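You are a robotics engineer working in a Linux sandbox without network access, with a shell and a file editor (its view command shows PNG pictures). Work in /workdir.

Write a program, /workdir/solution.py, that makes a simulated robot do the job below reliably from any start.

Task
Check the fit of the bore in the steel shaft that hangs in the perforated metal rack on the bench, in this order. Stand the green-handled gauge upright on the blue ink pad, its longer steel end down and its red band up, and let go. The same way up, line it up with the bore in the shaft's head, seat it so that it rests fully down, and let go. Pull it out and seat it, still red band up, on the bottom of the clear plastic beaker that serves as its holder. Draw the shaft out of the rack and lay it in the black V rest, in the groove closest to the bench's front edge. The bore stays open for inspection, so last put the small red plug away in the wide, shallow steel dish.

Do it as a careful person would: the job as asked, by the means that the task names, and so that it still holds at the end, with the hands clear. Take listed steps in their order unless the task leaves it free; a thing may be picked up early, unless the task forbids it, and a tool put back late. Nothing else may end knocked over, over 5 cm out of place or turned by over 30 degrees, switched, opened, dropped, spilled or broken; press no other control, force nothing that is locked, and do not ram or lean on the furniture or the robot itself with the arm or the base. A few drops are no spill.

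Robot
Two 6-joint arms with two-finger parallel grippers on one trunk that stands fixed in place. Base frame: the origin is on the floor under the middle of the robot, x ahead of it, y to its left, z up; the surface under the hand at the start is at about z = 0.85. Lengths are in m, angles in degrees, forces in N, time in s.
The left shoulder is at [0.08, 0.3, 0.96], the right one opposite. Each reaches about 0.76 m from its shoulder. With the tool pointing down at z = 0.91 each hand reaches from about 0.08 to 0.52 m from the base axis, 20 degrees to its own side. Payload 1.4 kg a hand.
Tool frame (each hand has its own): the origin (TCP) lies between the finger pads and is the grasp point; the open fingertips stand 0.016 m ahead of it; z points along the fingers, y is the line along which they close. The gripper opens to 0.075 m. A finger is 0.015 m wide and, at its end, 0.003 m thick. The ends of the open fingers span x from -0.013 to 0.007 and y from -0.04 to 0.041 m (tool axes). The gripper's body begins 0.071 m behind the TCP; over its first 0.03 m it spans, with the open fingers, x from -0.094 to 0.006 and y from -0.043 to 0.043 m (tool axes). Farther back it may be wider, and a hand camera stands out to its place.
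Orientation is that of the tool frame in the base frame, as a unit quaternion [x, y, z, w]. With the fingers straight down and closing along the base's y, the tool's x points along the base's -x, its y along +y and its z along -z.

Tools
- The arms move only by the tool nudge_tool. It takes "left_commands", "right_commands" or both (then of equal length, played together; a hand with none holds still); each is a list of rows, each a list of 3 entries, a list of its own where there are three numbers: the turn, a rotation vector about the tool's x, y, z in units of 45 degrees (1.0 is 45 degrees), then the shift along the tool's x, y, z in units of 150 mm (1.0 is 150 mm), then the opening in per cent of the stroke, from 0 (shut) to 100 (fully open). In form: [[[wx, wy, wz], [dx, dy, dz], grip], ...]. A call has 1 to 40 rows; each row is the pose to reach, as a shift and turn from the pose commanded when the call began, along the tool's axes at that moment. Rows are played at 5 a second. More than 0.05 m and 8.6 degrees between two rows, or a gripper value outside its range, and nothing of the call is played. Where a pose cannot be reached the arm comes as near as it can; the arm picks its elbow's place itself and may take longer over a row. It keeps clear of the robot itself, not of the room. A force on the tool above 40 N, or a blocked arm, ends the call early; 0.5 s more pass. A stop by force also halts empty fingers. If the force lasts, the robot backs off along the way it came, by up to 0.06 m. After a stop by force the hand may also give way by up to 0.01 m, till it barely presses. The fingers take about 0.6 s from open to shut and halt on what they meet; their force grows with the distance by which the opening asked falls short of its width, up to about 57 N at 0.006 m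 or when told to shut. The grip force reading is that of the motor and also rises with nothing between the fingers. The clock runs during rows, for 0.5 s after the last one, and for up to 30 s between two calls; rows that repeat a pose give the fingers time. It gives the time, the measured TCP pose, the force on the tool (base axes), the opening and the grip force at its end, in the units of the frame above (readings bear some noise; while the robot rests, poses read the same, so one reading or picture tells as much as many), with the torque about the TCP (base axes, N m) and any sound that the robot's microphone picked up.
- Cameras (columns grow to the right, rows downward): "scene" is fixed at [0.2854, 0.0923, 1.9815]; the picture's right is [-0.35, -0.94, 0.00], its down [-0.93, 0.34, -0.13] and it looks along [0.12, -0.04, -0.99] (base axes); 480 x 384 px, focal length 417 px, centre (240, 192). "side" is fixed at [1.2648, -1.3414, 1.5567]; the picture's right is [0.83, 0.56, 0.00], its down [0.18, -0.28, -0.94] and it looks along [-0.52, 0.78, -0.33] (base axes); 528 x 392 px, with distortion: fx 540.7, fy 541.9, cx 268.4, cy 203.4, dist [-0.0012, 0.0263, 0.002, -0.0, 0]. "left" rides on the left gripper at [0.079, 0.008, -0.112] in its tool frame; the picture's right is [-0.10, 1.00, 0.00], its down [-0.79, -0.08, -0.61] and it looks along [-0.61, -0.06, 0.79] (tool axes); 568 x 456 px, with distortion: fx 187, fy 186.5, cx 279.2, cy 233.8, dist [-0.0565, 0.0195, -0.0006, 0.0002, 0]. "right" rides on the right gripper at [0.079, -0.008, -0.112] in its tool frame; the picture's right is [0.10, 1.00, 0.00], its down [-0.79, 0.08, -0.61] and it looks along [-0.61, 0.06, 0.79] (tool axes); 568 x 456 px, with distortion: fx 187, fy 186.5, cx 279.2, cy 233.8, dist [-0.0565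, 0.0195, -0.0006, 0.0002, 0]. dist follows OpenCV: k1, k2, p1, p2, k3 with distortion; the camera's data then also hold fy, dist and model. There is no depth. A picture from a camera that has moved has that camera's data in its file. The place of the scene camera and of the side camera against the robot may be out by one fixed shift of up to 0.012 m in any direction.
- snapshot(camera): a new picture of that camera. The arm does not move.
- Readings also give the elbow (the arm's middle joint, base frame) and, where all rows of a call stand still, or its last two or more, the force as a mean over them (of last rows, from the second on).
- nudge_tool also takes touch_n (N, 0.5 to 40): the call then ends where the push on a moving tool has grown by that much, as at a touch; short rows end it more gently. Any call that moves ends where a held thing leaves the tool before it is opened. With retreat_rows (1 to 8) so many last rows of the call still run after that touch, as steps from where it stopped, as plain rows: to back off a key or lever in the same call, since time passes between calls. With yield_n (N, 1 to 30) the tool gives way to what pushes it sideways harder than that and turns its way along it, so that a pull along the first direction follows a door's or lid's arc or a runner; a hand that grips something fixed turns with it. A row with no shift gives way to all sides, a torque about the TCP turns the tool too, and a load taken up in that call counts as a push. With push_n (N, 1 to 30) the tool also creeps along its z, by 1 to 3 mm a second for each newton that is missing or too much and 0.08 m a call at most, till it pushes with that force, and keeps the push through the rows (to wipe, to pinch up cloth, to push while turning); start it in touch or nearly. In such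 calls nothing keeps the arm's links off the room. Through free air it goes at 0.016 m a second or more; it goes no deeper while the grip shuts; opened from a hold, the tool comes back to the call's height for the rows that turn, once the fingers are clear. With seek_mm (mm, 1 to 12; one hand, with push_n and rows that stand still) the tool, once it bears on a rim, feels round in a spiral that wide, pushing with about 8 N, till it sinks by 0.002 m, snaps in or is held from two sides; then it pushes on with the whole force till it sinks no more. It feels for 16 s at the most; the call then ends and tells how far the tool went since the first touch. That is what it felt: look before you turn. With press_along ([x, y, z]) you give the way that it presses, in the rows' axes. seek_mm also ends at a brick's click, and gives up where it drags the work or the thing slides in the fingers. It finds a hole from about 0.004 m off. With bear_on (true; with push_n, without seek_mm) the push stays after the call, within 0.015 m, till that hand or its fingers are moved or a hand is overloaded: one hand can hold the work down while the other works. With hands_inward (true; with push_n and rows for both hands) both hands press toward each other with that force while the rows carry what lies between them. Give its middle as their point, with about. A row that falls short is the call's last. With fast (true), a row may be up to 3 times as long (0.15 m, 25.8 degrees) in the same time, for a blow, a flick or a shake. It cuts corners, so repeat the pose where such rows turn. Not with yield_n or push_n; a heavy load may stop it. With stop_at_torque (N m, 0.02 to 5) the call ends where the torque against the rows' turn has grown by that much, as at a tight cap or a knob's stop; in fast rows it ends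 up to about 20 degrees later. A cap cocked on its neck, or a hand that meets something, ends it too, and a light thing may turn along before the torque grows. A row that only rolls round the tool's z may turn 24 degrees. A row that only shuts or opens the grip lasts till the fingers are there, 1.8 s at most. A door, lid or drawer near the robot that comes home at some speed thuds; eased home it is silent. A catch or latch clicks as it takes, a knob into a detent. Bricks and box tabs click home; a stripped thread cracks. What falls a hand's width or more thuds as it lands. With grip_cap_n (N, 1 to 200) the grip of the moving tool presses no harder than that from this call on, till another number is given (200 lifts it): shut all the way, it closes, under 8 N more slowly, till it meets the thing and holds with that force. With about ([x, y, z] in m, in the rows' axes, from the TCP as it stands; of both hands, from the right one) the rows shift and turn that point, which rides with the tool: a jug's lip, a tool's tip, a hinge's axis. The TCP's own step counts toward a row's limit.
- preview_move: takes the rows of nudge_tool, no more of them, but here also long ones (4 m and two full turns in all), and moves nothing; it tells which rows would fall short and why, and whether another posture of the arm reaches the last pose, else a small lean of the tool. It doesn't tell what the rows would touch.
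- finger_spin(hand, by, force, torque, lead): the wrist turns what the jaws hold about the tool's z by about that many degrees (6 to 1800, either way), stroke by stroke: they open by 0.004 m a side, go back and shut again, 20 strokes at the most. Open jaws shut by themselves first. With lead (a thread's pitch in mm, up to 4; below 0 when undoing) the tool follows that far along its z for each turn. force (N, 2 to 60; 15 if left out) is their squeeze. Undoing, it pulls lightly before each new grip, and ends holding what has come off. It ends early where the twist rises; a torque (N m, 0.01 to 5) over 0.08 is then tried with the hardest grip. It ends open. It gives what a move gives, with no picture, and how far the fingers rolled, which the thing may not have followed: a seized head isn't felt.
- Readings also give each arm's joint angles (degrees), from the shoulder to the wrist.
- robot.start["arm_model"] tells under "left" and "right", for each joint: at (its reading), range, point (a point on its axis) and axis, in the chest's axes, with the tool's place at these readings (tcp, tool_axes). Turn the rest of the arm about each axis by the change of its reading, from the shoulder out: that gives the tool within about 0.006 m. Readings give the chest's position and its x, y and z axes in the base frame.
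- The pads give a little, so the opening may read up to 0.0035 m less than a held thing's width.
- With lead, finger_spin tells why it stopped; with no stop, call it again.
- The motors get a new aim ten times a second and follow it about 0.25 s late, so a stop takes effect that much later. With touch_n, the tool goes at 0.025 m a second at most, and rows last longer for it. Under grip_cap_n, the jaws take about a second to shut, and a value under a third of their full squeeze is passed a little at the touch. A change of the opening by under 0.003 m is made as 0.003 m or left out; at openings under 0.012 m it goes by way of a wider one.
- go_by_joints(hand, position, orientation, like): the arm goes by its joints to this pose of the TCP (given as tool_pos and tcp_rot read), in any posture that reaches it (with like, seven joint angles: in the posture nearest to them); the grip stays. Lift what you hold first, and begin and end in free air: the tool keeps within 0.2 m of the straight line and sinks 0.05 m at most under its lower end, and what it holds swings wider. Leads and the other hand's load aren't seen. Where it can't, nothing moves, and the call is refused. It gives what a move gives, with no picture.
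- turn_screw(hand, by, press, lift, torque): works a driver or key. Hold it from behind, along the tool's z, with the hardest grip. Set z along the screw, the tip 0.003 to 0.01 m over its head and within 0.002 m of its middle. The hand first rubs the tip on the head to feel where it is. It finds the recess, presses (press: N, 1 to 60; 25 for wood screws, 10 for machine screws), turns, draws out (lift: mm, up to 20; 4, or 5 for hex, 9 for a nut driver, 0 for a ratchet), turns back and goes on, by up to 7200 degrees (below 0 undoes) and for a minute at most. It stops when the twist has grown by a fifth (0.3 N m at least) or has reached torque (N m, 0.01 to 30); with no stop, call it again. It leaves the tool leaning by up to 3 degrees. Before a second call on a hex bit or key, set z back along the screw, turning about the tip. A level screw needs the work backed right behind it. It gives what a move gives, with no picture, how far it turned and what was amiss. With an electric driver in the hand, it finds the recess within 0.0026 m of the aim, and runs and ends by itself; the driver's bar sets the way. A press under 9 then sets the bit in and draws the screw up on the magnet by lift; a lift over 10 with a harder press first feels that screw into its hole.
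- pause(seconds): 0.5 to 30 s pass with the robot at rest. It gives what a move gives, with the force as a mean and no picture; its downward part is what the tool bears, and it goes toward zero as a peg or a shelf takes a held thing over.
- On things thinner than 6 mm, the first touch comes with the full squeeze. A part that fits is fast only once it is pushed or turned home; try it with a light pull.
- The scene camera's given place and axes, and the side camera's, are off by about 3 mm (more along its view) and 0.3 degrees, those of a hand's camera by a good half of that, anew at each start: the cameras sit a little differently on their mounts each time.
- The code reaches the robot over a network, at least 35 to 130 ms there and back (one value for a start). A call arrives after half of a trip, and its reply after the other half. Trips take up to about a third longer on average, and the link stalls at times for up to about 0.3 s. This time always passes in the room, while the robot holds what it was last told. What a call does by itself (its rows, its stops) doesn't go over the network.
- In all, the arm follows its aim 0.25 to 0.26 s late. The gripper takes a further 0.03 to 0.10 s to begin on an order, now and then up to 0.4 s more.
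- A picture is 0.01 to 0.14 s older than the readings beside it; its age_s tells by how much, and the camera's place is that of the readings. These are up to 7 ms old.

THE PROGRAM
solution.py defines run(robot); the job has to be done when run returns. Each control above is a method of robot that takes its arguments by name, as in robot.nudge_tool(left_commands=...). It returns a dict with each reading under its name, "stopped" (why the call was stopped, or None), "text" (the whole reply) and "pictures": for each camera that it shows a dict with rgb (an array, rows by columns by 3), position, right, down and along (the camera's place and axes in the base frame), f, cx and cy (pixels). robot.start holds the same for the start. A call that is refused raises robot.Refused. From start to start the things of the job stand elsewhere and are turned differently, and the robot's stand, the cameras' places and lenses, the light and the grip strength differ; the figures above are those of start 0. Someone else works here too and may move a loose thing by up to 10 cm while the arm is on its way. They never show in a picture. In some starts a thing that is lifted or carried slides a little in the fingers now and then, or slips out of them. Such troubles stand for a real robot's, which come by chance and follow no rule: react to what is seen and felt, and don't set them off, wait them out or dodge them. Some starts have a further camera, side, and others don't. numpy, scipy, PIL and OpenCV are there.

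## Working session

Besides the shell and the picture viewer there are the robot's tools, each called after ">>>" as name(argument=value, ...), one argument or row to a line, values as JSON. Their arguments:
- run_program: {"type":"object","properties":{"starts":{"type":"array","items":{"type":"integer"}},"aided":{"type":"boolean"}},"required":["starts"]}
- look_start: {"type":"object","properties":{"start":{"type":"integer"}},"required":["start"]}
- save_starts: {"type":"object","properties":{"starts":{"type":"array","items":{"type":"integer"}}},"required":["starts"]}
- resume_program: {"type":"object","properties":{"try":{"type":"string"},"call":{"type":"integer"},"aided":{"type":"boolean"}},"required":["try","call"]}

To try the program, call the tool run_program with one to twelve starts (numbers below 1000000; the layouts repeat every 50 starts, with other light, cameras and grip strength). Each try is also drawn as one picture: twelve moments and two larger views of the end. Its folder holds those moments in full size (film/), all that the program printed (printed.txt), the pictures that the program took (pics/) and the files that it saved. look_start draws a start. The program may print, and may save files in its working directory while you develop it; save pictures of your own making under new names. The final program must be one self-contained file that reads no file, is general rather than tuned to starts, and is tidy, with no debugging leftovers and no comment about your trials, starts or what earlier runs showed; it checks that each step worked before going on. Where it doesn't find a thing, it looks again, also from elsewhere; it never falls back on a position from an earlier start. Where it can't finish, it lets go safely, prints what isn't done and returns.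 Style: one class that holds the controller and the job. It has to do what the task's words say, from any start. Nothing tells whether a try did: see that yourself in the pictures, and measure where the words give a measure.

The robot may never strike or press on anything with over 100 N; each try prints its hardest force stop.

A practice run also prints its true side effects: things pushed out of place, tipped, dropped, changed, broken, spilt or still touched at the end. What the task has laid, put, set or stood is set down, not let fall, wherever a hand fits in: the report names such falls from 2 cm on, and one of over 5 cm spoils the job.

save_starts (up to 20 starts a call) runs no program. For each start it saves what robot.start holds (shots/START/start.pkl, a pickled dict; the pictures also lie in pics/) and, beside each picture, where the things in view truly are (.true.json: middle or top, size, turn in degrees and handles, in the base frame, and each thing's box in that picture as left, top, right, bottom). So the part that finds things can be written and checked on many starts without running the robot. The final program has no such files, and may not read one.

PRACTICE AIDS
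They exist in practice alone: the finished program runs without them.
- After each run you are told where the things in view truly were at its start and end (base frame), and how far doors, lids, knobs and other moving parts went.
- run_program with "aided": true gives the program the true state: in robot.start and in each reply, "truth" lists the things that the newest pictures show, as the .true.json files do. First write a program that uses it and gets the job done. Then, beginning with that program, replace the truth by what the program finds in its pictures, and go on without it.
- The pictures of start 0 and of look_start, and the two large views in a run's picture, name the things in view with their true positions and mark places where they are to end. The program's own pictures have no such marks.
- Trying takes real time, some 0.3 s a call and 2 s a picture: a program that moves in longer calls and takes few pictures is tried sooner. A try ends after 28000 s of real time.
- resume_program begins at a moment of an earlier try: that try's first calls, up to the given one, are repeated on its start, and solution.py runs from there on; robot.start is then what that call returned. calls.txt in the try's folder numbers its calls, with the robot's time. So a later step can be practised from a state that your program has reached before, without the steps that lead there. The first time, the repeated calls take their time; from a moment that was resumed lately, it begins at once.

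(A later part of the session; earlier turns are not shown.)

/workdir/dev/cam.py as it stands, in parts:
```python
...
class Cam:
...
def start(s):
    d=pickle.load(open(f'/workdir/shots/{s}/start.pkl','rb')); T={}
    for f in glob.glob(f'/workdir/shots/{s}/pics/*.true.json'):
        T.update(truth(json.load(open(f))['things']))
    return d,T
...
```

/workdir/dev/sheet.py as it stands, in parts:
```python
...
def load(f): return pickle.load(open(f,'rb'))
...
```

View /workdir/v/a.png

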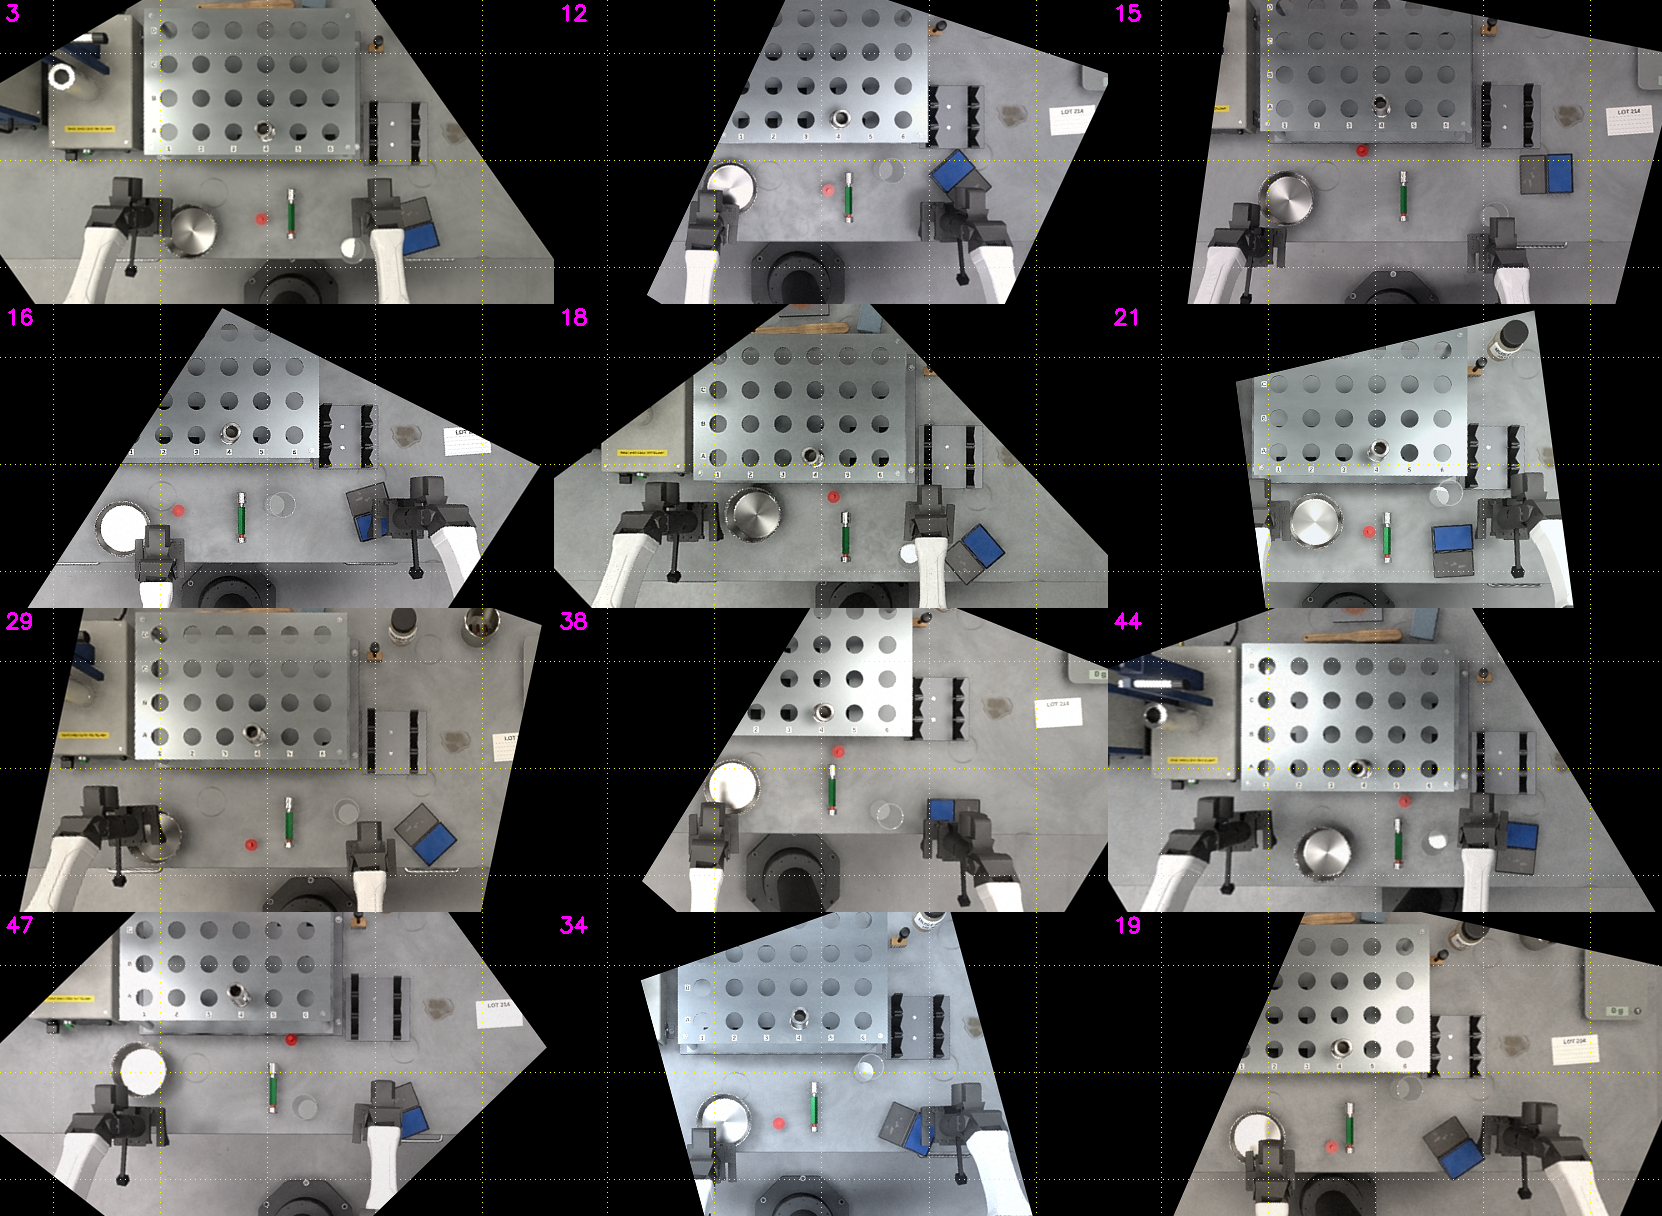

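```bash
cd /workdir; cat > /tmp/o.py <<'E'
import sys; sys.path.insert(0,'/workdir/dev')
from cam import *
d,T=start(3)
print([k for k in d]); print({k:v for k,v in d['pictures']['right'].items() if k!='rgb'}); print({k:v for k,v in d['pictures']['scene'].items() if k!='rgb'})
print(d['text'][:1500])
for s in range(0,50,3):
    d,T=start(s); p=d['pictures']['right']; print(s,d['chest position'],d['left_tool_pos'],d['left_joint angles'],d['right_joint angles'],p['rgb'].shape,round(p['f'],1),p['cx'],p['cy'])
E
python /tmp/o.py; cat runs/008_start0/printed.txt | head -40
```

```text
['stopped', 'text', 'time', 'left_tool_pos', 'left_tcp_rot', 'left_ft_force', 'left_ft_torque', 'left_finger_gap', 'left_finger_force', 'left_joint angles', 'left_elbow', 'right_tool_pos', 'right_tcp_rot', 'right_ft_force', 'right_ft_torque', 'right_finger_gap', 'right_finger_force', 'right_joint angles', 'right_elbow', 'chest position', 'chest axes', 'pictures', 'arm_model']
{'position': array([ 0.3181, -0.3075,  0.997 ]), 'right': array([-0.1062,  0.9943, -0.0087]), 'down': array([0.7827, 0.089 , 0.6161]), 'along': array([ 0.6134,  0.0586, -0.7876]), 'f': 187.0, 'cx': 279.2, 'cy': 233.8, 'fy': 186.5, 'dist': array([-0.0565,  0.0195, -0.0006,  0.0002,  0.    ]), 'model': 'radial', 'age_s': 0.015}
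{'position': array([ 0.4734, -0.1643,  2.0078]), 'right': array([0.8166, 0.5773, 0.    ]), 'down': array([ 0.5724, -0.8096, -0.13  ]), 'along': array([-0.075 ,  0.1061, -0.9915]), 'f': 361.0, 'cx': 240.0, 'cy': 192.0, 'age_s': 0.037}
time: 0.0
left_tool_pos: [0.3972, 0.2969, 0.8865]
left_tcp_rot: [0.006, 1.0, -0.003, 0.001]
left_ft_force: [-0.4, -0.8, -0.2]
left_ft_torque: [-0.02, 0.06, -0.01]
left_finger_gap: 0.0752
left_finger_force: 0.0
left_joint angles: [0.4, 26.6, 0.0, 93.1, 60.2, 89.6, -0.3]
left_elbow: [0.198, 0.2991, 1.1959]
right_tool_pos: [0.3983, -0.3, 0.8852]
right_tcp_rot: [-0.004, 1.0, -0.004, 0.003]
right_ft_force: [-0.1, 0.0, 0.2]
right_ft_torque: [-0.02, 0.04, 0.02]
right_finger_gap: 0.0752
right_finger_force: 0.0
right_joint angles: [0.2, 26.7, 0.0, 93.2, 59.8, 90.4, -0.3]
right_elbow: [0.199, -0.299, 1.196]
chest position: [-0.0001, -0.0, 0.96]
chest axes: [[1.0, 0.0, 0.0], [0.0, 1.0, 0.0], [0.0, 0.0, 1.0]]
0 [0.0001, 0.0001, 0.96] [0.3991, 0.3031, 0.8859] [-0.3, 26.7, 0.0, 93.1, 59.7, 90.3, -0.3] [0.3, 26.8, 0.0, 93.2, 59.4, 90.0, -0.1] (456, 568, 3) 187.0 279.2 233.8
3 [-0.0001, -0.0, 0.96] [0.3972, 0.2969, 0.8865] [0.4, 26.6, 0.0, 93.1, 60.2, 89.6, -0.3] [0.2, 26.7, 0.0, 93.2, 59.8, 90.4, -0.3] (456, 568, 3) 187.0 279.2 233.8
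6 [-0.0001, -0.0002, 0.9599] [0.3969, 0.2998, 0.886] [0.3, 26.6, 0.0, 93.2, 60.1, 90.4, -0.4] [-0.2, 26.7, 0.0, 93.3, 59.7, 90.5, -0.2] (456, 568, 3) 187.0 279.2 233.8
9 [-0.0002, -0.0002, 0.9601] [0.3066, 0.3027, 0.8864] [-0.3, 7.7, 0.0, 118.1, 53.9, 90.4, -0.3] [-0.2, 26.6, 0.0, 93.2, 60.1, 90.1, -0.3] (456, 568, 3) 187.0 279.2 233.8
12 [0.0, 0.0001, 0.96] [0.3973, 0.2991, 0.8865] [0.4, 26.6, 0.0, 93.1, 60.2, 90.5, -0.2] [0.2, 26.6, 0.0, 93.2, 59.7, 90.3, -0.2] (456, 568, 3) 187.0 279.2 233.8
15 [0.0, -0.0002, 0.96] [0.3069, 0.2981, 0.8824] [0.2, 8.3, 0.0, 118.4, 53.1, 89.7, -0.3] [0.3, 8.0, 0.0, 118.5, 54.1, 89.7, -0.3] (456, 568, 3) 187.0 279.2 233.8
18 [-0.0, 0.0, 0.9599] [0.3974, 0.3025, 0.8861] [-0.2, 26.6, 0.0, 93.1, 60.1, 90.4, -0.3] [0.3, 26.6, 0.0, 93.2, 59.8, 89.6, -0.2] (456, 568, 3) 187.0 279.2 233.8
21 [-0.0001, 0.0001, 0.9598] [0.395, 0.3026, 0.888] [-0.2, 26.6, 0.0, 92.8, 61.1, 90.4, -0.3] [0.3, 26.6, 0.0, 93.2, 59.7, 89.6, -0.3] (456, 568, 3) 187.0 279.2 233.8
24 [0.0, 0.0001, 0.9599] [0.3982, 0.301, 0.8866] [0.1, 26.6, 0.0, 93.0, 60.1, 90.3, -0.3] [0.3, 26.6, 0.0, 93.3, 59.9, 89.7, -0.3] (456, 568, 3) 187.0 279.2 233.8
27 [0.0001, -0.0002, 0.96] [0.3064, 0.3024, 0.8848] [-0.2, 7.9, 0.0, 118.3, 53.6, 90.4, -0.2] [-0.3, 26.8, 0.0, 93.3, 59.8, 89.7, -0.3] (456, 568, 3) 187.0 279.2 233.8
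30 [-0.0001, 0.0001, 0.9602] [0.3078, 0.3008, 0.8859] [-0.4, 7.8, 0.0, 118.1, 53.5, 89.5, -0.4] [0.2, 26.7, 0.0, 93.3, 60.3, 90.4, -0.2] (456, 568, 3) 187.0 279.2 233.8
33 [-0.0001, 0.0001, 0.96] [0.3058, 0.3004, 0.8859] [0.2, 7.8, 0.0, 118.1, 54.0, 90.4, -0.3] [0.3, 26.6, 0.0, 93.3, 59.9, 89.6, -0.3] (456, 568, 3) 187.0 279.2 233.8
36 [0.0001, -0.0001, 0.96] [0.3996, 0.3019, 0.8865] [-0.1, 26.6, 0.0, 93.0, 59.8, 90.5, -0.2] [-0.3, 26.7, 0.0, 93.2, 59.7, 89.5, -0.3] (456, 568, 3) 187.0 279.2 233.8
39 [0.0, 0.0002, 0.96] [0.3963, 0.3009, 0.8861] [0.1, 26.7, 0.0, 93.1, 60.4, 90.4, -0.2] [-0.3, 26.6, 0.0, 93.3, 59.8, 90.3, -0.3] (456, 568, 3) 187.0 279.2 233.8
42 [-0.0001, -0.0001, 0.9599] [0.3983, 0.2991, 0.8852] [0.2, 26.7, 0.0, 93.2, 59.8, 90.1, -0.3] [-0.2, 26.8, 0.0, 93.3, 59.9, 90.1, -0.2] (456, 568, 3) 187.0 279.2 233.8
45 [-0.0001, 0.0, 0.96] [0.3974, 0.2991, 0.8859] [0.0, 26.6, 0.0, 93.2, 60.0, 89.5, -0.3] [-0.3, 26.7, 0.0, 93.3, 60.5, 90.2, -0.2] (456, 568, 3) 187.0 279.2 233.8
48 [0.0, -0.0001, 0.9602] [0.3084, 0.299, 0.8859] [0.0, 7.7, 0.0, 118.1, 53.4, 89.5, -0.3] [0.2, 26.7, 0.0, 93.2, 59.9, 89.7, -0.3] (456, 568, 3) 187.0 279.2 233.8
```

```bash
cd /workdir; cat runs/007_start0/solution.py; cat runs/008_start0/solution.py; tail -5 runs/007_start0/calls.txt; python - <<'E'
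import pickle
d=pickle.load(open('shots/0/start.pkl','rb')); print(d['arm_model']['right'])
E
```

```text
import sys; sys.path.insert(0,'/workdir/dev')
from cam import *
def run(robot):
    D=Dev(robot)
    b=truth(robot.start['truth'])['bore']['c']
    for h in ['right','left']:
        p,R=D.pose(h)
        D.move(h,p+[0,0,0.07])
        D.move(h,[0.4,0.3*SIDE[h],1.12],ori(0,50))
    D.snap('scene','up')
    rng=np.random.default_rng(1)
    for h in ['right','left']:
        poses=[]
        while len(poses)<22:
            p=np.array([rng.uniform(0.4,0.72),b[1]+rng.uniform(-0.3,0.3),rng.uniform(1.11,1.22)])
            if p[1]*SIDE[h]<-0.1: continue
            R=ori(rng.uniform(-60,60),rng.uniform(5,65),rng.choice([0,0,1])*rng.uniform(-100,100))
            if not ok(h,p,R,6): continue
            cp=p+R@[0.079,0,-0.112]
            if cp[2]<1.09: continue
            d=R.T@(b+[0.07,0.0,-0.015]-cp); d/=np.linalg.norm(d)
            up=np.degrees(np.arctan2(-d[0],d[2])); lat=np.degrees(np.arcsin(d[1]))
            if not(0<up<26 and abs(lat)<25): continue
            poses.append(ik(h,p,R)[0])
        q=ik(h,*D.cmd[h])[0]; home=q
        while poses:
            k=np.argmin([np.abs(a-q).max() for a in poses]); q=poses.pop(k)
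            jmove(D,h,q); D.snap(h,'c')
        jmove(D,h,home)
import sys; sys.path.insert(0,'/workdir/dev')
from cam import *
def run(robot):
    sys.stdout=open('log.txt','w',buffering=1)
    D=Dev(robot); h='left'
    p,R=D.pose(h)
    D.move(h,p+[0,0,0.07]); D.move(h,[0.4,0.3,1.12],ori(0,50))
    def go(qs):
        p0,R0=D.cmd[h]; P=[fk(h,q) for q in qs]
        rows=[[(np.degrees(logr(R0.T@R))/45).tolist(),(R0.T@(p-p0)/0.15).tolist(),100] for p,R in P]
        o=D.call('nudge_tool',left_commands=rows); D.cmd[h]=P[-1]
        return ik(h,*D.pose(h))[0]
    for p,R in [([0.64,0.1,1.13],ori(-20,12)),([0.42,0.25,1.02],ori(-10,50))]:
        q0=ik(h,p,R)[0]; jmove(D,h,q0)
        print('pause'); 
        for i in range(2):
            D.call('pause',seconds=1.0); print((ik(h,*D.pose(h))[0]-q0).round(2))
        sg=np.array([1,1,-1,1,1,1.])
        for a in [0.25,0.5,0.75,1,1.25,1.5,1.75,2,1.75,1.5,1.25,1,0.75,0.5,0.25,0,-0.25,-0.5,-1,-1.5,-1,0,0.5,1.5,0]:
            q=go([q0+a*sg]); print(a,((q-q0)*sg).round(2),D.last['left_ft_force'])
        print('dither')
        for s in (1,-1):
            q=go([q0+s*a*sg for a in (1.3,-1.1,0.9,-0.8,0.7,-0.6,0.5,-0.4,0.3,0)]); print(((q-q0)*sg).round(2),((D.pose(h)[0]-p)*1e3).round(1))
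94 153.6 s nudge_tool
95 162.1 s nudge_tool
96 163.8 s nudge_tool
97 163.8 s snapshot
98 172.4 s nudge_tool
{'at': [0.32, 26.76, 0.0, 93.23, 59.44, 89.98, -0.15], 'range': [[-148.0, 173.0], [-88.0, 118.0], [0.0, 0.0], [2.0, 175.0], [-88.0, 88.0], [2.0, 178.0], [-118.0, 118.0]], 'point': [[0.06, -0.3, -0.0409], [0.08, -0.2999, 0.0], [0.08, -0.2999, 0.0], [0.1989, -0.2992, 0.2357], [0.4411, -0.2978, 0.1652], [0.4813, -0.2976, 0.0916], [0.4421, -0.2978, 0.0559]], 'axis': [[0.0, 0.0, 1.0], [-0.0056, 1.0, 0.0], [0.0, 0.0, 0.0], [-0.0056, 1.0, 0.0], [-0.0056, 1.0, 0.0], [-0.9999, -0.0056, -0.0099], [0.0099, 0.0004, -1.0]], 'slides': [False, False, False, False, False, False, False], 'tcp': [0.3994, -0.2982, -0.0755], 'tool_axes': [[-0.9999, -0.0082, -0.0099], [-0.0082, 1.0, 0.0003], [0.0099, 0.0004, -1.0]]}
```

```bash
mkdir -p /workdir/src && cd /workdir && cat > src/a_geometry.py <<'E'
"""Plug-gauge check of a shaft's bore with a two-armed robot.

The rack's grid of holes serves as the measuring frame: the fixed camera and both arms are
calibrated on it, things are found by fitting their outlines to the pictures, and grips and
paths are chosen by testing reach and clearance.  Poses are 4 x 4 matrices in metres; a
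thing's frame has its origin in the middle of its foot and z along its axis.
"""
import heapq
import itertools
from types import SimpleNamespace as Record

import cv2
import numpy as np
from scipy.optimize import least_squares
from scipy.spatial.transform import Rotation

DEG = np.pi / 180
HANDS = {"left": 1, "right": -1}
OTHER = {"left": "right", "right": "left"}

# The arm: link offsets, joint ranges, and how far each joint trails its command.
SHOULDER, UPPER_ARM, FOREARM, WRIST = 0.02, 0.264, (-0.06, 0.0, 0.245), 0.074
TOOL = (0.044, 0.0, 0.1663)
ELBOW_STRAIGHT = np.arctan2(-FOREARM[0], FOREARM[2])
JOINT_LOW = np.array([-110, -70, 22, -88, -88, -118]) * DEG
JOINT_HIGH = np.array([110, 118, 165, 88, 88, 118]) * DEG
JOINT_DRAG = np.array([0.2, 0.55, 0.55, 0.35, 0.22, 0.2]) * DEG
JOINT_STIFFNESS = np.array([80.0, 80.0, 80.0, 10.0, 10.0, 10.0])
STROKE = 0.075

# Balls (x, y, z, radius) that cover a finger, from its inner face outward, and the hand.
FINGER_BALLS = np.array(
    [(x, r * 0.6, z, r) for z, r, xs in [(0.013, 0.003, (0.004, -0.009)),
                                         (-0.002, 0.005, (0.002, -0.010)),
                                         (-0.022, 0.008, (-0.001, -0.022)),
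                                         (-0.045, 0.011, (-0.004, -0.028, -0.050)),
                                         (-0.068, 0.013, (-0.007, -0.040, -0.074))] for x in xs])
HAND_BALLS = np.array(
    [(x, y, -0.087, 0.02) for x in (-0.012, -0.044, -0.076) for y in (-0.028, 0.028)]
    + [(-0.044, 0, -0.122, 0.038), (-0.044, 0, -0.166, 0.042),
       (0.022, 0, -0.125, 0.018), (0.05, 0, -0.125, 0.018), (0.083, 0, -0.119, 0.032)])


def shift(offset):
    """Poses that shift by the given vectors."""
    offset = np.asarray(offset, float)
    pose = np.tile(np.eye(4), offset.shape[:-1] + (1, 1))
    pose[..., :3, 3] = offset
    return pose


def turn(axis, angle):
    """Poses that turn about the axis "x", "y" or "z"."""
    angle = np.asarray(angle, float)
    i, j = {"x": (1, 2), "y": (2, 0), "z": (0, 1)}[axis]
    pose = np.tile(np.eye(4), angle.shape + (1, 1))
    pose[..., i, i] = pose[..., j, j] = np.cos(angle)
    pose[..., j, i] = np.sin(angle)
    pose[..., i, j] = -np.sin(angle)
    return pose


def twist(six):
    """Poses from a rotation vector followed by a shift."""
    six = np.asarray(six, float)
    pose = shift(six[..., 3:])
    turns = Rotation.from_rotvec(six[..., :3].reshape(-1, 3)).as_matrix()
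    pose[..., :3, :3] = turns.reshape(six.shape[:-1] + (3, 3))
    return pose


def untwist(pose):
    """The rotation vectors and shifts of poses."""
    turns = Rotation.from_matrix(pose[..., :3, :3].reshape(-1, 3, 3)).as_rotvec()
    return np.concatenate([turns.reshape(pose.shape[:-2] + (3,)), pose[..., :3, 3]], -1)


def inverse(pose):
    return np.linalg.inv(pose)


def place(pose):
    return pose[..., :3, 3]


def axis_of(pose):
    return pose[..., :3, 2]


def carry(pose, points):
    """Points (..., n, 3) given in the frames of poses (..., 4, 4), in the outer frame."""
    return points @ np.swapaxes(pose[..., :3, :3], -1, -2) + pose[..., None, :3, 3]


def length(vector):
    return np.linalg.norm(vector, axis=-1)


def lift(height):
    return shift(np.multiply.outer(height, [0, 0, 1.0]))


def aim(point, yaw, pitch, roll=0.0):
    """A tool pose: pitch counts downward from level, and at roll 0 the camera hangs below."""
    return shift(point) @ turn("z", yaw) @ turn("y", np.pi / 2 + pitch) @ turn("z", roll)


def between(first, last, count):
    """Poses along the straight way from first to last, without the first."""
    return first @ twist(np.outer(np.arange(1, count + 1) / count, untwist(inverse(first) @ last)))


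def combinations(*ranges):
    return [grid.ravel() for grid in np.meshgrid(*ranges, indexing="ij")]


def links(joints):
    """The frames of the six joints and of the tool, from the arm's foot."""
    frames = [turn("z", joints[..., 0])]
    offsets = [(SHOULDER, 0, 0), (0, 0, UPPER_ARM), FOREARM, (0, 0, WRIST), (0, 0, 0)]
    for index, (offset, axis) in enumerate(zip(offsets, "yyyxz"), 1):
        frames.append(frames[-1] @ shift(offset) @ turn(axis, joints[..., index]))
    return frames + [frames[-1] @ shift(TOOL)]


def solve_joints(pose):
    """The joint angles, elbow up, for tool poses from the arm's foot."""
    wrist = place(pose) - pose[..., :3, :3] @ TOOL
    swing = np.arctan2(wrist[..., 1], wrist[..., 0])
    rest = turn("z", -swing) @ pose
    dip = np.arctan2(-rest[..., 2, 2], rest[..., 0, 2]) + np.pi / 2
    out = np.hypot(wrist[..., 0], wrist[..., 1]) - SHOULDER - WRIST * np.sin(dip)
    up = wrist[..., 2] - WRIST * np.cos(dip)
    fore = length(FOREARM)
    bend = np.arccos(np.clip((out ** 2 + up ** 2 - UPPER_ARM ** 2 - fore ** 2)
                             / (2 * UPPER_ARM * fore), -1, 1))
    lean = np.arctan2(out, up) - np.arctan2(fore * np.sin(bend), UPPER_ARM + fore * np.cos(bend))
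    elbow = bend + ELBOW_STRAIGHT
    return np.stack([swing, lean, elbow, dip - lean - elbow,
                     -np.arcsin(np.clip(rest[..., 1, 2], -1, 1)),
                     np.arctan2(rest[..., 1, 0], rest[..., 1, 1])], -1)


def arm_balls(joints, gap, load=None):
    """Centres and radii of the balls that cover an arm, and its load if it has one."""
    frames = links(joints)
    finger = FINGER_BALLS + [0, gap / 2, 0, 0]
    parts = [(frames[1], [(0, 0, z, 0.045) for z in (0.13, 0.2, UPPER_ARM)]),
             (frames[2], [(FOREARM[0], 0, z, 0.038) for z in (0.05, 0.115, 0.18)]),
             (frames[3], [(0, 0, 0, 0.042), (0, 0, 0.04, 0.04)]),
             (frames[6], np.vstack([HAND_BALLS, finger, finger * [1, -1, 1, 1]]))]
    if load is not None:
        parts.append((frames[6], load))
    parts = [(frame, np.asarray(balls)) for frame, balls in parts]
    return (np.concatenate([carry(frame, balls[:, :3]) for frame, balls in parts], -2),
            np.concatenate([balls[:, 3] for _, balls in parts]))


def box(low, high):
    """An obstacle: a box square to the base."""
    low, high = np.array(low), np.array(high)
    return Record(inward=shift(-(low + high) / 2), half=(high - low) / 2, round=False)


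def tube(pose, radius, bottom, top, hollow=0.0):
    """An obstacle: a cylinder, or a ring, about the z of a pose."""
    return Record(inward=inverse(pose @ lift((bottom + top) / 2)), ring=(radius + hollow) / 2,
                  half=np.array([radius - hollow if hollow else radius, top - bottom]) / 2,
                  round=True, hollow=hollow)


def distance_to(solid, points):
    """Signed distances of points from an obstacle."""
    local = points @ solid.inward[:3, :3].T + solid.inward[:3, 3]
    if solid.round:
        across = np.hypot(local[..., 0], local[..., 1]) - solid.ring
        local = np.stack([across if solid.hollow else np.maximum(across, 0), local[..., 2]], -1)
    beyond = np.abs(local) - solid.half
    return length(np.maximum(beyond, 0)) + np.minimum(beyond.max(-1), 0)
E
python - <<'E'
import sys; sys.path.insert(0,'/workdir/dev'); import lib
exec(open('/workdir/src/a_geometry.py').read())
rng=np.random.default_rng(0)
q=JOINT_LOW+(JOINT_HIGH-JOINT_LOW)*rng.random((2000,6)); T=links(q)[-1]; q2=solve_joints(T)
print((abs(q-q2).max(1)<1e-6).mean())
q=np.array([10,30,80,20,15,40])*DEG; p,R=lib.fk('right',[10,30,80,20,105,40]); T=links(q)[-1]; print(p-place(T),abs(R-T[:3,:3]).max())
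E
```

```text
0.831
[ 0.06 -0.3   0.96] 3.3306690738754696e-16
```

```bash
cd /workdir && python - <<'E'
s=open('src/a_geometry.py').read()
i=s.index('def box(low')
s=s[:i]+'''def box(low, high):
    """An obstacle: a box square to the base."""
    low, high = np.array(low), np.array(high)
    return Record(inward=shift(-(low + high) / 2), half=(high - low) / 2, ring=None)


def tube(pose, radius, bottom, top, hollow=None):
    """An obstacle: a cylinder about the z of a pose, hollow out to the given radius."""
    ring = 0.0 if hollow is None else (radius + hollow) / 2
    return Record(inward=inverse(pose @ lift((bottom + top) / 2)), ring=ring,
                  half=np.array([radius - ring, (top - bottom) / 2]))


def distance_to(solid, points):
    """Signed distances of points from an obstacle."""
    local = carry(solid.inward, points.reshape(-1, 3)).T
    if solid.ring is not None:
        local = np.stack([np.hypot(local[0], local[1]) - solid.ring, local[2]])
    beyond = np.abs(local) - solid.half[:, None]
    outside = np.sqrt((np.maximum(beyond, 0) ** 2).sum(0))
    return (outside + np.minimum(beyond.max(0), 0)).reshape(points.shape[:-1])
'''
open('src/a_geometry.py','w').write(s)
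E
cat > src/c_vision.py <<'E'


def new_view(picture):
    """A picture with its camera's pose (x right, y down, z along) and lens."""
    pose = shift(picture["position"])
    axes = np.array([picture["right"], picture["down"], picture["along"]], float).T
    pose[:3, :3] = Rotation.from_matrix(axes).as_matrix()
    rgb = np.asarray(picture["rgb"], np.uint8)
    return Record(rgb=rgb, pose=pose, free=np.ones(rgb.shape[:2], np.uint8), fields={},
                  focal=np.array([picture["f"], picture.get("fy", picture["f"])]),
                  centre=np.array([picture["cx"], picture["cy"]]) - 0.5,
                  lens=np.array(picture.get("dist", np.zeros(5)), float))


def project(view, points):
    """The pixels of points; those that the lens can't show land far outside the picture."""
    local = (points - place(view.pose)) @ view.pose[:3, :3]
    depth = np.maximum(local[..., 2], 1e-3)
    x, y = np.clip(local[..., 0] / depth, -4, 4), np.clip(local[..., 1] / depth, -4, 4)
    if view.lens.any():
        k1, k2, p1, p2, k3 = view.lens
        r2 = x * x + y * y
        grow = 1 + r2 * (k1 + r2 * (k2 + r2 * k3))
        x, y = (x * grow + 2 * p1 * x * y + p2 * (r2 + 2 * x * x),
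                y * grow + 2 * p2 * x * y + p1 * (r2 + 2 * y * y))
    pixels = np.stack([x, y], -1) * view.focal + view.centre
    return np.where(local[..., 2:] > 0.01, np.clip(pixels, -9999, 9999), -9999).astype(np.float32)


def unproject(view, pixels, height):
    """Where the rays of pixels meet a level plane; NaN where they don't."""
    normal = (np.asarray(pixels, float).reshape(-1, 1, 2) - view.centre) / view.focal
    normal = cv2.undistortPoints(normal, np.eye(3), view.lens).reshape(-1, 2)
    rays = np.c_[normal, np.ones(len(normal))] @ view.pose[:3, :3].T
    reach = (height - view.pose[2, 3]) / np.where(rays[:, 2] < -1e-3, rays[:, 2], np.nan)
    return place(view.pose) + rays * reach[:, None]


def sample(image, pixels, method=cv2.INTER_LINEAR):
    """The image at pixels (m, n, 2); zero outside it."""
    return np.concatenate([cv2.remap(image, part, None, method)
                           for part in np.array_split(pixels, 1 + len(pixels) // 30000)])


def tint(view, colour):
    """How strongly each pixel is "red", "green" or "blue", whatever the light's cast."""
    image = np.log(cv2.GaussianBlur(view.rgb.astype(np.float32), (0, 0), 0.6) + 12)
    image -= np.median((image - image.mean(2, keepdims=True))[::4, ::4], axis=(0, 1))
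    channel = ["red", "green", "blue"].index(colour)
    return image[..., channel] - np.delete(image, channel, 2).mean(2)


def edges(view, kind):
    """A view's field of edges, of the kind "all", "faint" or a colour."""
    if kind not in view.fields:
        if kind in ("all", "faint"):
            image = np.log(view.rgb.astype(np.float32) + 25).mean(2)
            floor = 0.012 if kind == "all" else 0.005
        else:
            image, floor = np.clip(tint(view, kind), 0, 0.5).astype(np.float32), 0.04
        image = cv2.GaussianBlur(image, (0, 0), 0.8)
        slope = np.dstack([cv2.Sobel(image, -1, 1, 0), cv2.Sobel(image, -1, 0, 1)]) / 8
        slope *= view.free[..., None]
        gx, gy = slope[..., 0], slope[..., 1]
        power = gx * gx + gy * gy
        weight = power / (cv2.dilate(power, np.ones((3, 3))) + 1e-12) / (power + floor ** 2)
        view.fields[kind] = Record(slope=slope, floor=floor, blurred={},
                                   grain=np.dstack([gx * gx - gy * gy, 2 * gx * gy])
                                   * weight[..., None])
    return view.fields[kind]


def trace(term, trials):
    """A term's outline in its view: pixels, unit normals and weights for each trial.

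    A term is (view, kind of edges, function); the function gives, for trial parameters,
    points on the outline, the outline's directions there, and their weights.
    """
    view, _, function = term
    points, directions, weights = function(trials)
    pixels = project(view, points)
    along = project(view, points + 0.001 * directions) - pixels
    normals = along[..., ::-1] * [-1, 1] / (length(along)[..., None] + 1e-6)
    return pixels, normals, weights * sample(view.free, pixels, cv2.INTER_NEAREST)


def agreement(terms, trials, blur, doubt=0.0):
    """How well each trial's outlines lie along edges, from about 0 to 1."""
    total, count = 0.0, 1e-6 + doubt
    for term in terms:
        field = edges(*term[:2])
        if blur not in field.blurred:
            field.blurred[blur] = (cv2.GaussianBlur(field.grain, (0, 0), blur)
                                   * float(np.sqrt(1 + blur * blur / 1.2)))
        pixels, normals, weights = trace(term, trials)
        grain, (nx, ny) = sample(field.blurred[blur], pixels), np.moveaxis(normals, -1, 0)
        match = grain[..., 0] * (nx * nx - ny * ny) + grain[..., 1] * 2 * nx * ny
        total, count = total + (match * weights).sum(-1), count + weights.sum(-1)
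    return total / count


def search(terms, spread, blurs=(5, 3, 2, 1, 0.6), crowd=600, seed=0):
    """The parameters, about zero within their spread, whose outlines lie best on edges."""
    random, elite = np.random.default_rng(seed), 24
    trials = spread * random.standard_normal((4 * crowd, len(spread)))
    trials[0] = 0
    doubt = 0.2 * sum(trace(term, trials[:1])[2].sum() for term in terms)
    for blur in np.repeat(blurs, 2):
        merit = agreement(terms, trials, blur, doubt) - 0.004 * ((trials / spread) ** 2).sum(1)
        best = trials[np.argsort(-merit)[:elite]]
        a, b, c, d = random.integers(0, elite, (4, crowd))
        trials = (best[np.minimum(a, b)] + 0.5 * (best[c] - best[d]) * random.random((crowd, 1))
                  + 0.03 * blur * spread * random.standard_normal((crowd, len(spread)))
                  * random.random((crowd, 1)))
        trials[:elite] = best
    return best[0]


def nearest_edges(field, pixels, normals, reach):
    """For points of an outline: how far along the normal an edge lies, and how clear it is."""
    steps = np.arange(-reach, reach + 0.01, 0.5)
    slope = sample(field.slope, (pixels[:, None] + normals[:, None] * steps[:, None])
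                   .astype(np.float32), cv2.INTER_CUBIC)
    across = np.abs((slope * normals[:, None]).sum(-1))
    inner = across[:, 1:-1]
    peak = ((inner >= across[:, :-2]) & (inner > across[:, 2:])
            & (inner > 0.88 * length(slope)[:, 1:-1]))
    merit = peak * inner / (inner + 2 * field.floor) * np.exp(-(steps[1:-1] / reach) ** 2)
    index = merit.argmax(1) + 1
    before, top, after = (across[np.arange(len(index)), index + k] for k in (-1, 0, 1))
    fine = 0.25 * np.clip((before - after) / np.minimum(before - 2 * top + after, -1e-9), -2, 2)
    return steps[index] + fine, (merit.max(1) > 0) * top ** 2 / (top ** 2 + field.floor ** 2)


def refine(terms, found, spread, reaches=(4, 3, 2.5, 2, 2)):
    """Draws outlines onto the nearest edges; gives the parameters and the share that fits."""
    size = len(spread)
    for reach in reaches:
        rows = []
        for term in terms:
            pixels, normals, weights = trace(term, found + np.vstack([0 * spread,
                                                                      np.diag(spread / 100)]))
            slopes = 100 * ((pixels[1:] - pixels[0]) * normals[0]).sum(-1).T
            misses, clear = nearest_edges(edges(*term[:2]), pixels[0], normals[0], reach)
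            rows.append((slopes, misses, clear, weights[0] * (np.abs(slopes).max(1) < 200)))
        slopes, misses, clear, weights = map(np.concatenate, zip(*rows))
        step = np.zeros(size)
        for _ in range(4):
            trust = weights * clear / (1 + ((misses - slopes @ step) / (0.25 * reach)) ** 2)
            step = np.linalg.solve(slopes.T @ (slopes * trust[:, None]) + np.eye(size),
                                   slopes.T @ (trust * misses) - found / spread)
        found = found + step * spread
    fitting = np.abs(misses - slopes @ step) < 1
    return found, (weights * clear * fitting).sum() / (weights.sum() + 3)


def circle(count):
    """Unit radii and tangents round a level circle."""
    angle = (np.arange(count) + 0.5) * 2 * np.pi / count
    return (np.c_[np.cos(angle), np.sin(angle), 0 * angle],
            np.c_[-np.sin(angle), np.cos(angle), 0 * angle])


def rack_term(view, holes, pivot, count=16):
    """The rack's holes in a view; the parameters move the camera about a pivot."""
    radii, tangents = circle(count)
    away = holes - place(view.pose)
    far = (away[:, :2] / length(away[:, :2])[:, None]) @ radii[:, :2].T > 0.2
    points = (holes[:, None] + HOLE_RADIUS * radii - far[..., None] * [0, 0, 0.0015]).reshape(-1, 3)
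    weights = (np.where(far, 0.5, 1) * np.minimum(1, length(away).min() / length(away))[:, None]
               ).ravel()
    shown = sample(view.free, project(view, points)[None], cv2.INTER_NEAREST)[0] > 0
    points, weights = points[shown], weights[shown]
    tangents = np.tile(tangents, (len(holes), 1))[shown]

    def function(trials):
        back = shift(pivot) @ inverse(twist(trials)) @ shift(-pivot)
        return carry(back, points), carry(back, tangents) - place(back)[:, None], weights
    return view, "all", function


def sight_rack(view, holes, pivot, spread, seed=0):
    """Corrects a view's pose so that the rack's holes fit; gives the pose and how well."""
    if sample(view.free, project(view, holes)[None], cv2.INTER_NEAREST).sum() < 5:
        return view.pose, 0.0
    found = search([rack_term(view, holes, pivot)], spread, seed=seed)
    found, quality = refine([rack_term(view, holes, pivot, 32)], found, spread)
    return shift(pivot) @ twist(found) @ shift(-pivot) @ view.pose, quality


def find_rack(view):
    """The middles of the rack's holes as the fixed camera sees them, and how clear they are."""
    step = 0.0025
    xs, ys = np.arange(0.4, 1.25, step), np.arange(-0.6, 0.7, step)
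    centres = np.c_[(*combinations(xs, ys), np.full(len(xs) * len(ys), RACK_TOP))]
    radii, tangents = circle(12)
    term = (view, "all", lambda trials: (trials[:, None] + HOLE_RADIUS * radii, tangents, 1.0))
    shown = sample(view.free, project(view, centres)[:, None], cv2.INTER_NEAREST)[:, 0]
    merit = ((agreement([term], centres, 0.8, 2.0) - 0.15) * shown).reshape(len(xs), len(ys))
    grid = np.c_[tuple(combinations(*map(range, RACK_GRID)))] * HOLE_PITCH
    cells = np.rint(grid / step).astype(int)
    rows, columns = merit.shape - cells.max(0)
    total = sum(merit[i:i + rows, j:j + columns] for i, j in cells)
    i, j = np.unravel_index(total.argmax(), total.shape)
    return np.c_[grid + [xs[i], ys[j]], np.full(len(grid), RACK_TOP)], total.max()
E
cat > src/b_things.py <<'E'


# The bench and the rack.
BENCH, RACK_TOP = 0.85, 0.991
RACK_GRID, HOLE_PITCH, HOLE_RADIUS = (4, 6), (0.085, 0.08), 0.0215
E
cat > /tmp/o.py <<'E'
import sys,time; sys.path.insert(0,'/workdir/dev')
import cam as C
exec(''.join(open('/workdir/src/'+f).read() for f in ('a_geometry.py','b_things.py','c_vision.py')))
for s in range(50):
    d,T=C.start(s); v=new_view(d['pictures']['scene']); t=time.time()
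    holes,q=find_rack(v); b=T['bore']['c']; t1=time.time()
    pose,fit=sight_rack(v,holes,place(v.pose),np.r_[[0.3*DEG]*3,[0.006]*3]); p0=v.pose; v.pose=pose
    g=C.Cam(d['pictures']['scene'])
    print(s,((holes[2]-b)[:2]*1e3).round(1),'%.1f fit %.2f'%(q,fit),(untwist(pose@inverse(p0))[:3]/DEG).round(2),((place(pose)-place(p0))*1e3).round(1),'%.1f %.1f'%(t1-t,time.time()-t1))
E
python /tmp/o.py
```

```text
0 [5. 3.] 5.3 fit 0.78 [-0.07 -0.27 -0.13] [-9.6  1.2  7.4] 0.5 0.5
1 [-5. -7.] 4.8 fit 0.77 [ 0.23 -0.42 -0.04] [-9.2 -1.7  8.3] 0.3 0.4
2 [ 0.  -4.5] 5.1 fit 0.77 [-0.11 -0.16  0.22] [-8.3 -0.7  6.6] 0.3 0.4
3 [2.5 3. ] 8.2 fit 0.93 [-0.12 -0.19 -0.12] [-7.4  0.4  6.6] 0.5 0.4
4 [2.5 0.5] 5.1 fit 0.85 [-0.16 -0.3  -0.16] [-10.9   1.7  12. ] 0.3 0.4
5 [-5.   5.5] 7.5 fit 0.93 [-0.1  -0.01  0.12] [ 1.6 -0.1 11.1] 0.3 0.4
6 [ 0. -7.] 6.6 fit 0.86 [ 0.14 -0.14  0.07] [-5.5 -2.6  5.2] 0.4 0.5
7 [5. 8.] 6.0 fit 0.82 [-0.01 -0.44 -0.09] [-11.2   2.2   2.2] 0.3 0.5
8 [-5.  -4.5] 6.5 fit 0.90 [-0.04 -0.15 -0.3 ] [-8.9  0.2  9.7] 0.5 0.4
9 [-5. -2.] 6.0 fit 0.84 [-0.15 -0.21  0.17] [-5.4  0.7  6.1] 0.3 0.5
10 [ 2.5 -2. ] 5.0 fit 0.78 [-0.08 -0.18  0.16] [-7.2 -1.1  4.7] 0.4 0.5
11 [-5. -7.] 5.0 fit 0.77 [ 0.3  -0.29 -0.04] [-7.7 -4.   6.5] 0.3 0.4
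12 [2.5 0.5] 5.4 fit 0.87 [ 0.13 -0.32  0.21] [-8.3  0.1  9.4] 0.3 0.4
13 [ 5. -2.] 8.4 fit 0.91 [-0.09 -0.2  -0.16] [-6.3  1.2  5.2] 0.5 0.5
14 [ 0.  -4.5] 5.4 fit 0.84 [ 0.14 -0.15 -0.01] [-4.2  0.3 10.9] 0.4 0.5
15 [ 2.5 -7. ] 5.6 fit 0.77 [-0.2  -0.19 -0.02] [-4.9  3.   4.7] 0.5 0.4
16 [ 7.5 -2. ] 4.6 fit 0.85 [ 0.03 -0.13  0.11] [-3.2 -0.   2.4] 0.3 0.3
17 [ 2.5 -7. ] 4.9 fit 0.90 [-0.03 -0.03  0.12] [-0.9  0.6  5.7] 0.3 0.3
18 [2.5 0.5] 6.7 fit 0.93 [-0.21 -0.23 -0.04] [-5.5  0.3  9.8] 0.5 0.4
19 [ 2.5 -2. ] 6.8 fit 0.92 [ 0.14 -0.28  0.13] [-5.9 -1.8  5.7] 0.3 0.4
20 [-2.5 -2. ] 5.7 fit 0.85 [ 0.09 -0.13  0.07] [-7.4 -1.2  9.7] 0.3 0.5
21 [ 0. -7.] 5.4 fit 0.78 [ 0.19 -0.17  0.21] [-5.1 -2.9  3.1] 0.5 0.4
22 [-2.5  3. ] 5.2 fit 0.86 [-0.03 -0.09  0.28] [-2.6  1.2  1.5] 0.4 0.3
23 [-2.5 -4.5] 8.2 fit 0.93 [-0.05 -0.25 -0.05] [-7.2  1.2  5.5] 0.5 0.5
24 [ 7.5 -2. ] 6.2 fit 0.82 [ 0.05 -0.35  0.06] [-7.3 -2.5 -1.6] 0.3 0.5
25 [2.5 5.5] 6.7 fit 0.90 [-0.18 -0.23  0.07] [-8.8  0.7  7.7] 0.4 0.5
26 [2.5 0.5] 4.2 fit 0.81 [-0.03 -0.3   0.06] [-7.5  1.1  7.1] 0.3 0.4
27 [ -2.5 -12. ] 5.4 fit 0.87 [-0.1  -0.03 -0.19] [-1.  -1.3 11. ] 0.3 0.4
28 [-5.   5.5] 5.8 fit 0.86 [ 0.23 -0.21 -0.2 ] [-7.6  0.4 10.2] 0.4 0.5
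29 [2.5 8. ] 7.7 fit 0.86 [-0.24 -0.21 -0.03] [-5.8  2.7  3.6] 0.3 0.5
30 [ 2.5 -9.5] 7.5 fit 0.90 [-0.04 -0.24 -0.2 ] [-6.4  1.8  0.7] 0.3 0.4
31 [ 0.  -4.5] 6.2 fit 0.92 [-0.18 -0.12  0.08] [-4.6 -2.  12.7] 0.5 0.5
32 [0.  5.5] 7.4 fit 0.90 [-0.12 -0.2  -0.16] [-10.6   0.3  10.2] 0.3 0.5
33 [0.  0.5] 6.1 fit 0.82 [ 0.07 -0.19 -0.2 ] [-5.7 -0.2  1.8] 0.3 0.4
34 [ 5.  -4.5] 3.8 fit 0.74 [ 0.11 -0.23 -0.04] [-7.6  0.  11.5] 0.4 0.3
35 [0. 3.] 9.3 fit 0.95 [-0.21 -0.13 -0.01] [-4.1  3.2  8.5] 0.3 0.5
36 [-10.   -4.5] 8.0 fit 0.96 [-0.32 -0.07 -0.18] [-4.5  0.6 13.7] 0.5 0.4
37 [ 0. 13.] 7.4 fit 0.90 [-0.28 -0.19  0.13] [-2.3  4.5  3.9] 0.3 0.4
38 [ 0. -7.] 5.8 fit 0.87 [ 0.07 -0.12  0.4 ] [-4.6 -1.5  5.5] 0.3 0.3
39 [ 5. -7.] 5.4 fit 0.91 [-0.04 -0.01  0.09] [1.6 0.7 7.9] 0.4 0.3
40 [ 5.  -4.5] 9.0 fit 0.94 [ 0.17 -0.15  0.14] [-5.3 -3.2  8.8] 0.3 0.4
41 [7.5 0.5] 6.5 fit 0.81 [ 0.25 -0.18 -0.17] [-4.1 -4.1  1.9] 0.3 0.5
42 [2.5 3. ] 8.7 fit 0.93 [-0.22 -0.21  0.08] [-7.   3.1  6. ] 0.4 0.4
43 [-10. -12.] 7.7 fit 0.94 [ 0.13 -0.04  0.42] [-6.5 -3.1  6.3] 0.3 0.5
44 [-2.5  3. ] 7.8 fit 0.95 [-0.33 -0.23  0.14] [-5.1  1.3 14.5] 0.6 0.6
45 [-2.5  0.5] 7.4 fit 0.92 [-0.29 -0.33 -0.11] [-9.4  3.7  6.3] 0.4 0.5
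46 [5.  0.5] 5.8 fit 0.86 [ 0.21 -0.14 -0.18] [-4.1 -1.2  4.7] 0.5 0.5
47 [7.5 3. ] 7.3 fit 0.92 [-0.24 -0.28  0.14] [-8.3  0.3  9.1] 0.3 0.4
48 [-5.   0.5] 5.5 fit 0.75 [ 0.01 -0.28 -0.02] [-8.7 -0.1  5.8] 0.4 0.5
49 [-2.5 -4.5] 7.9 fit 0.92 [-0.17 -0.3  -0.04] [-7.4  0.4  9.4] 0.4 0.4
```

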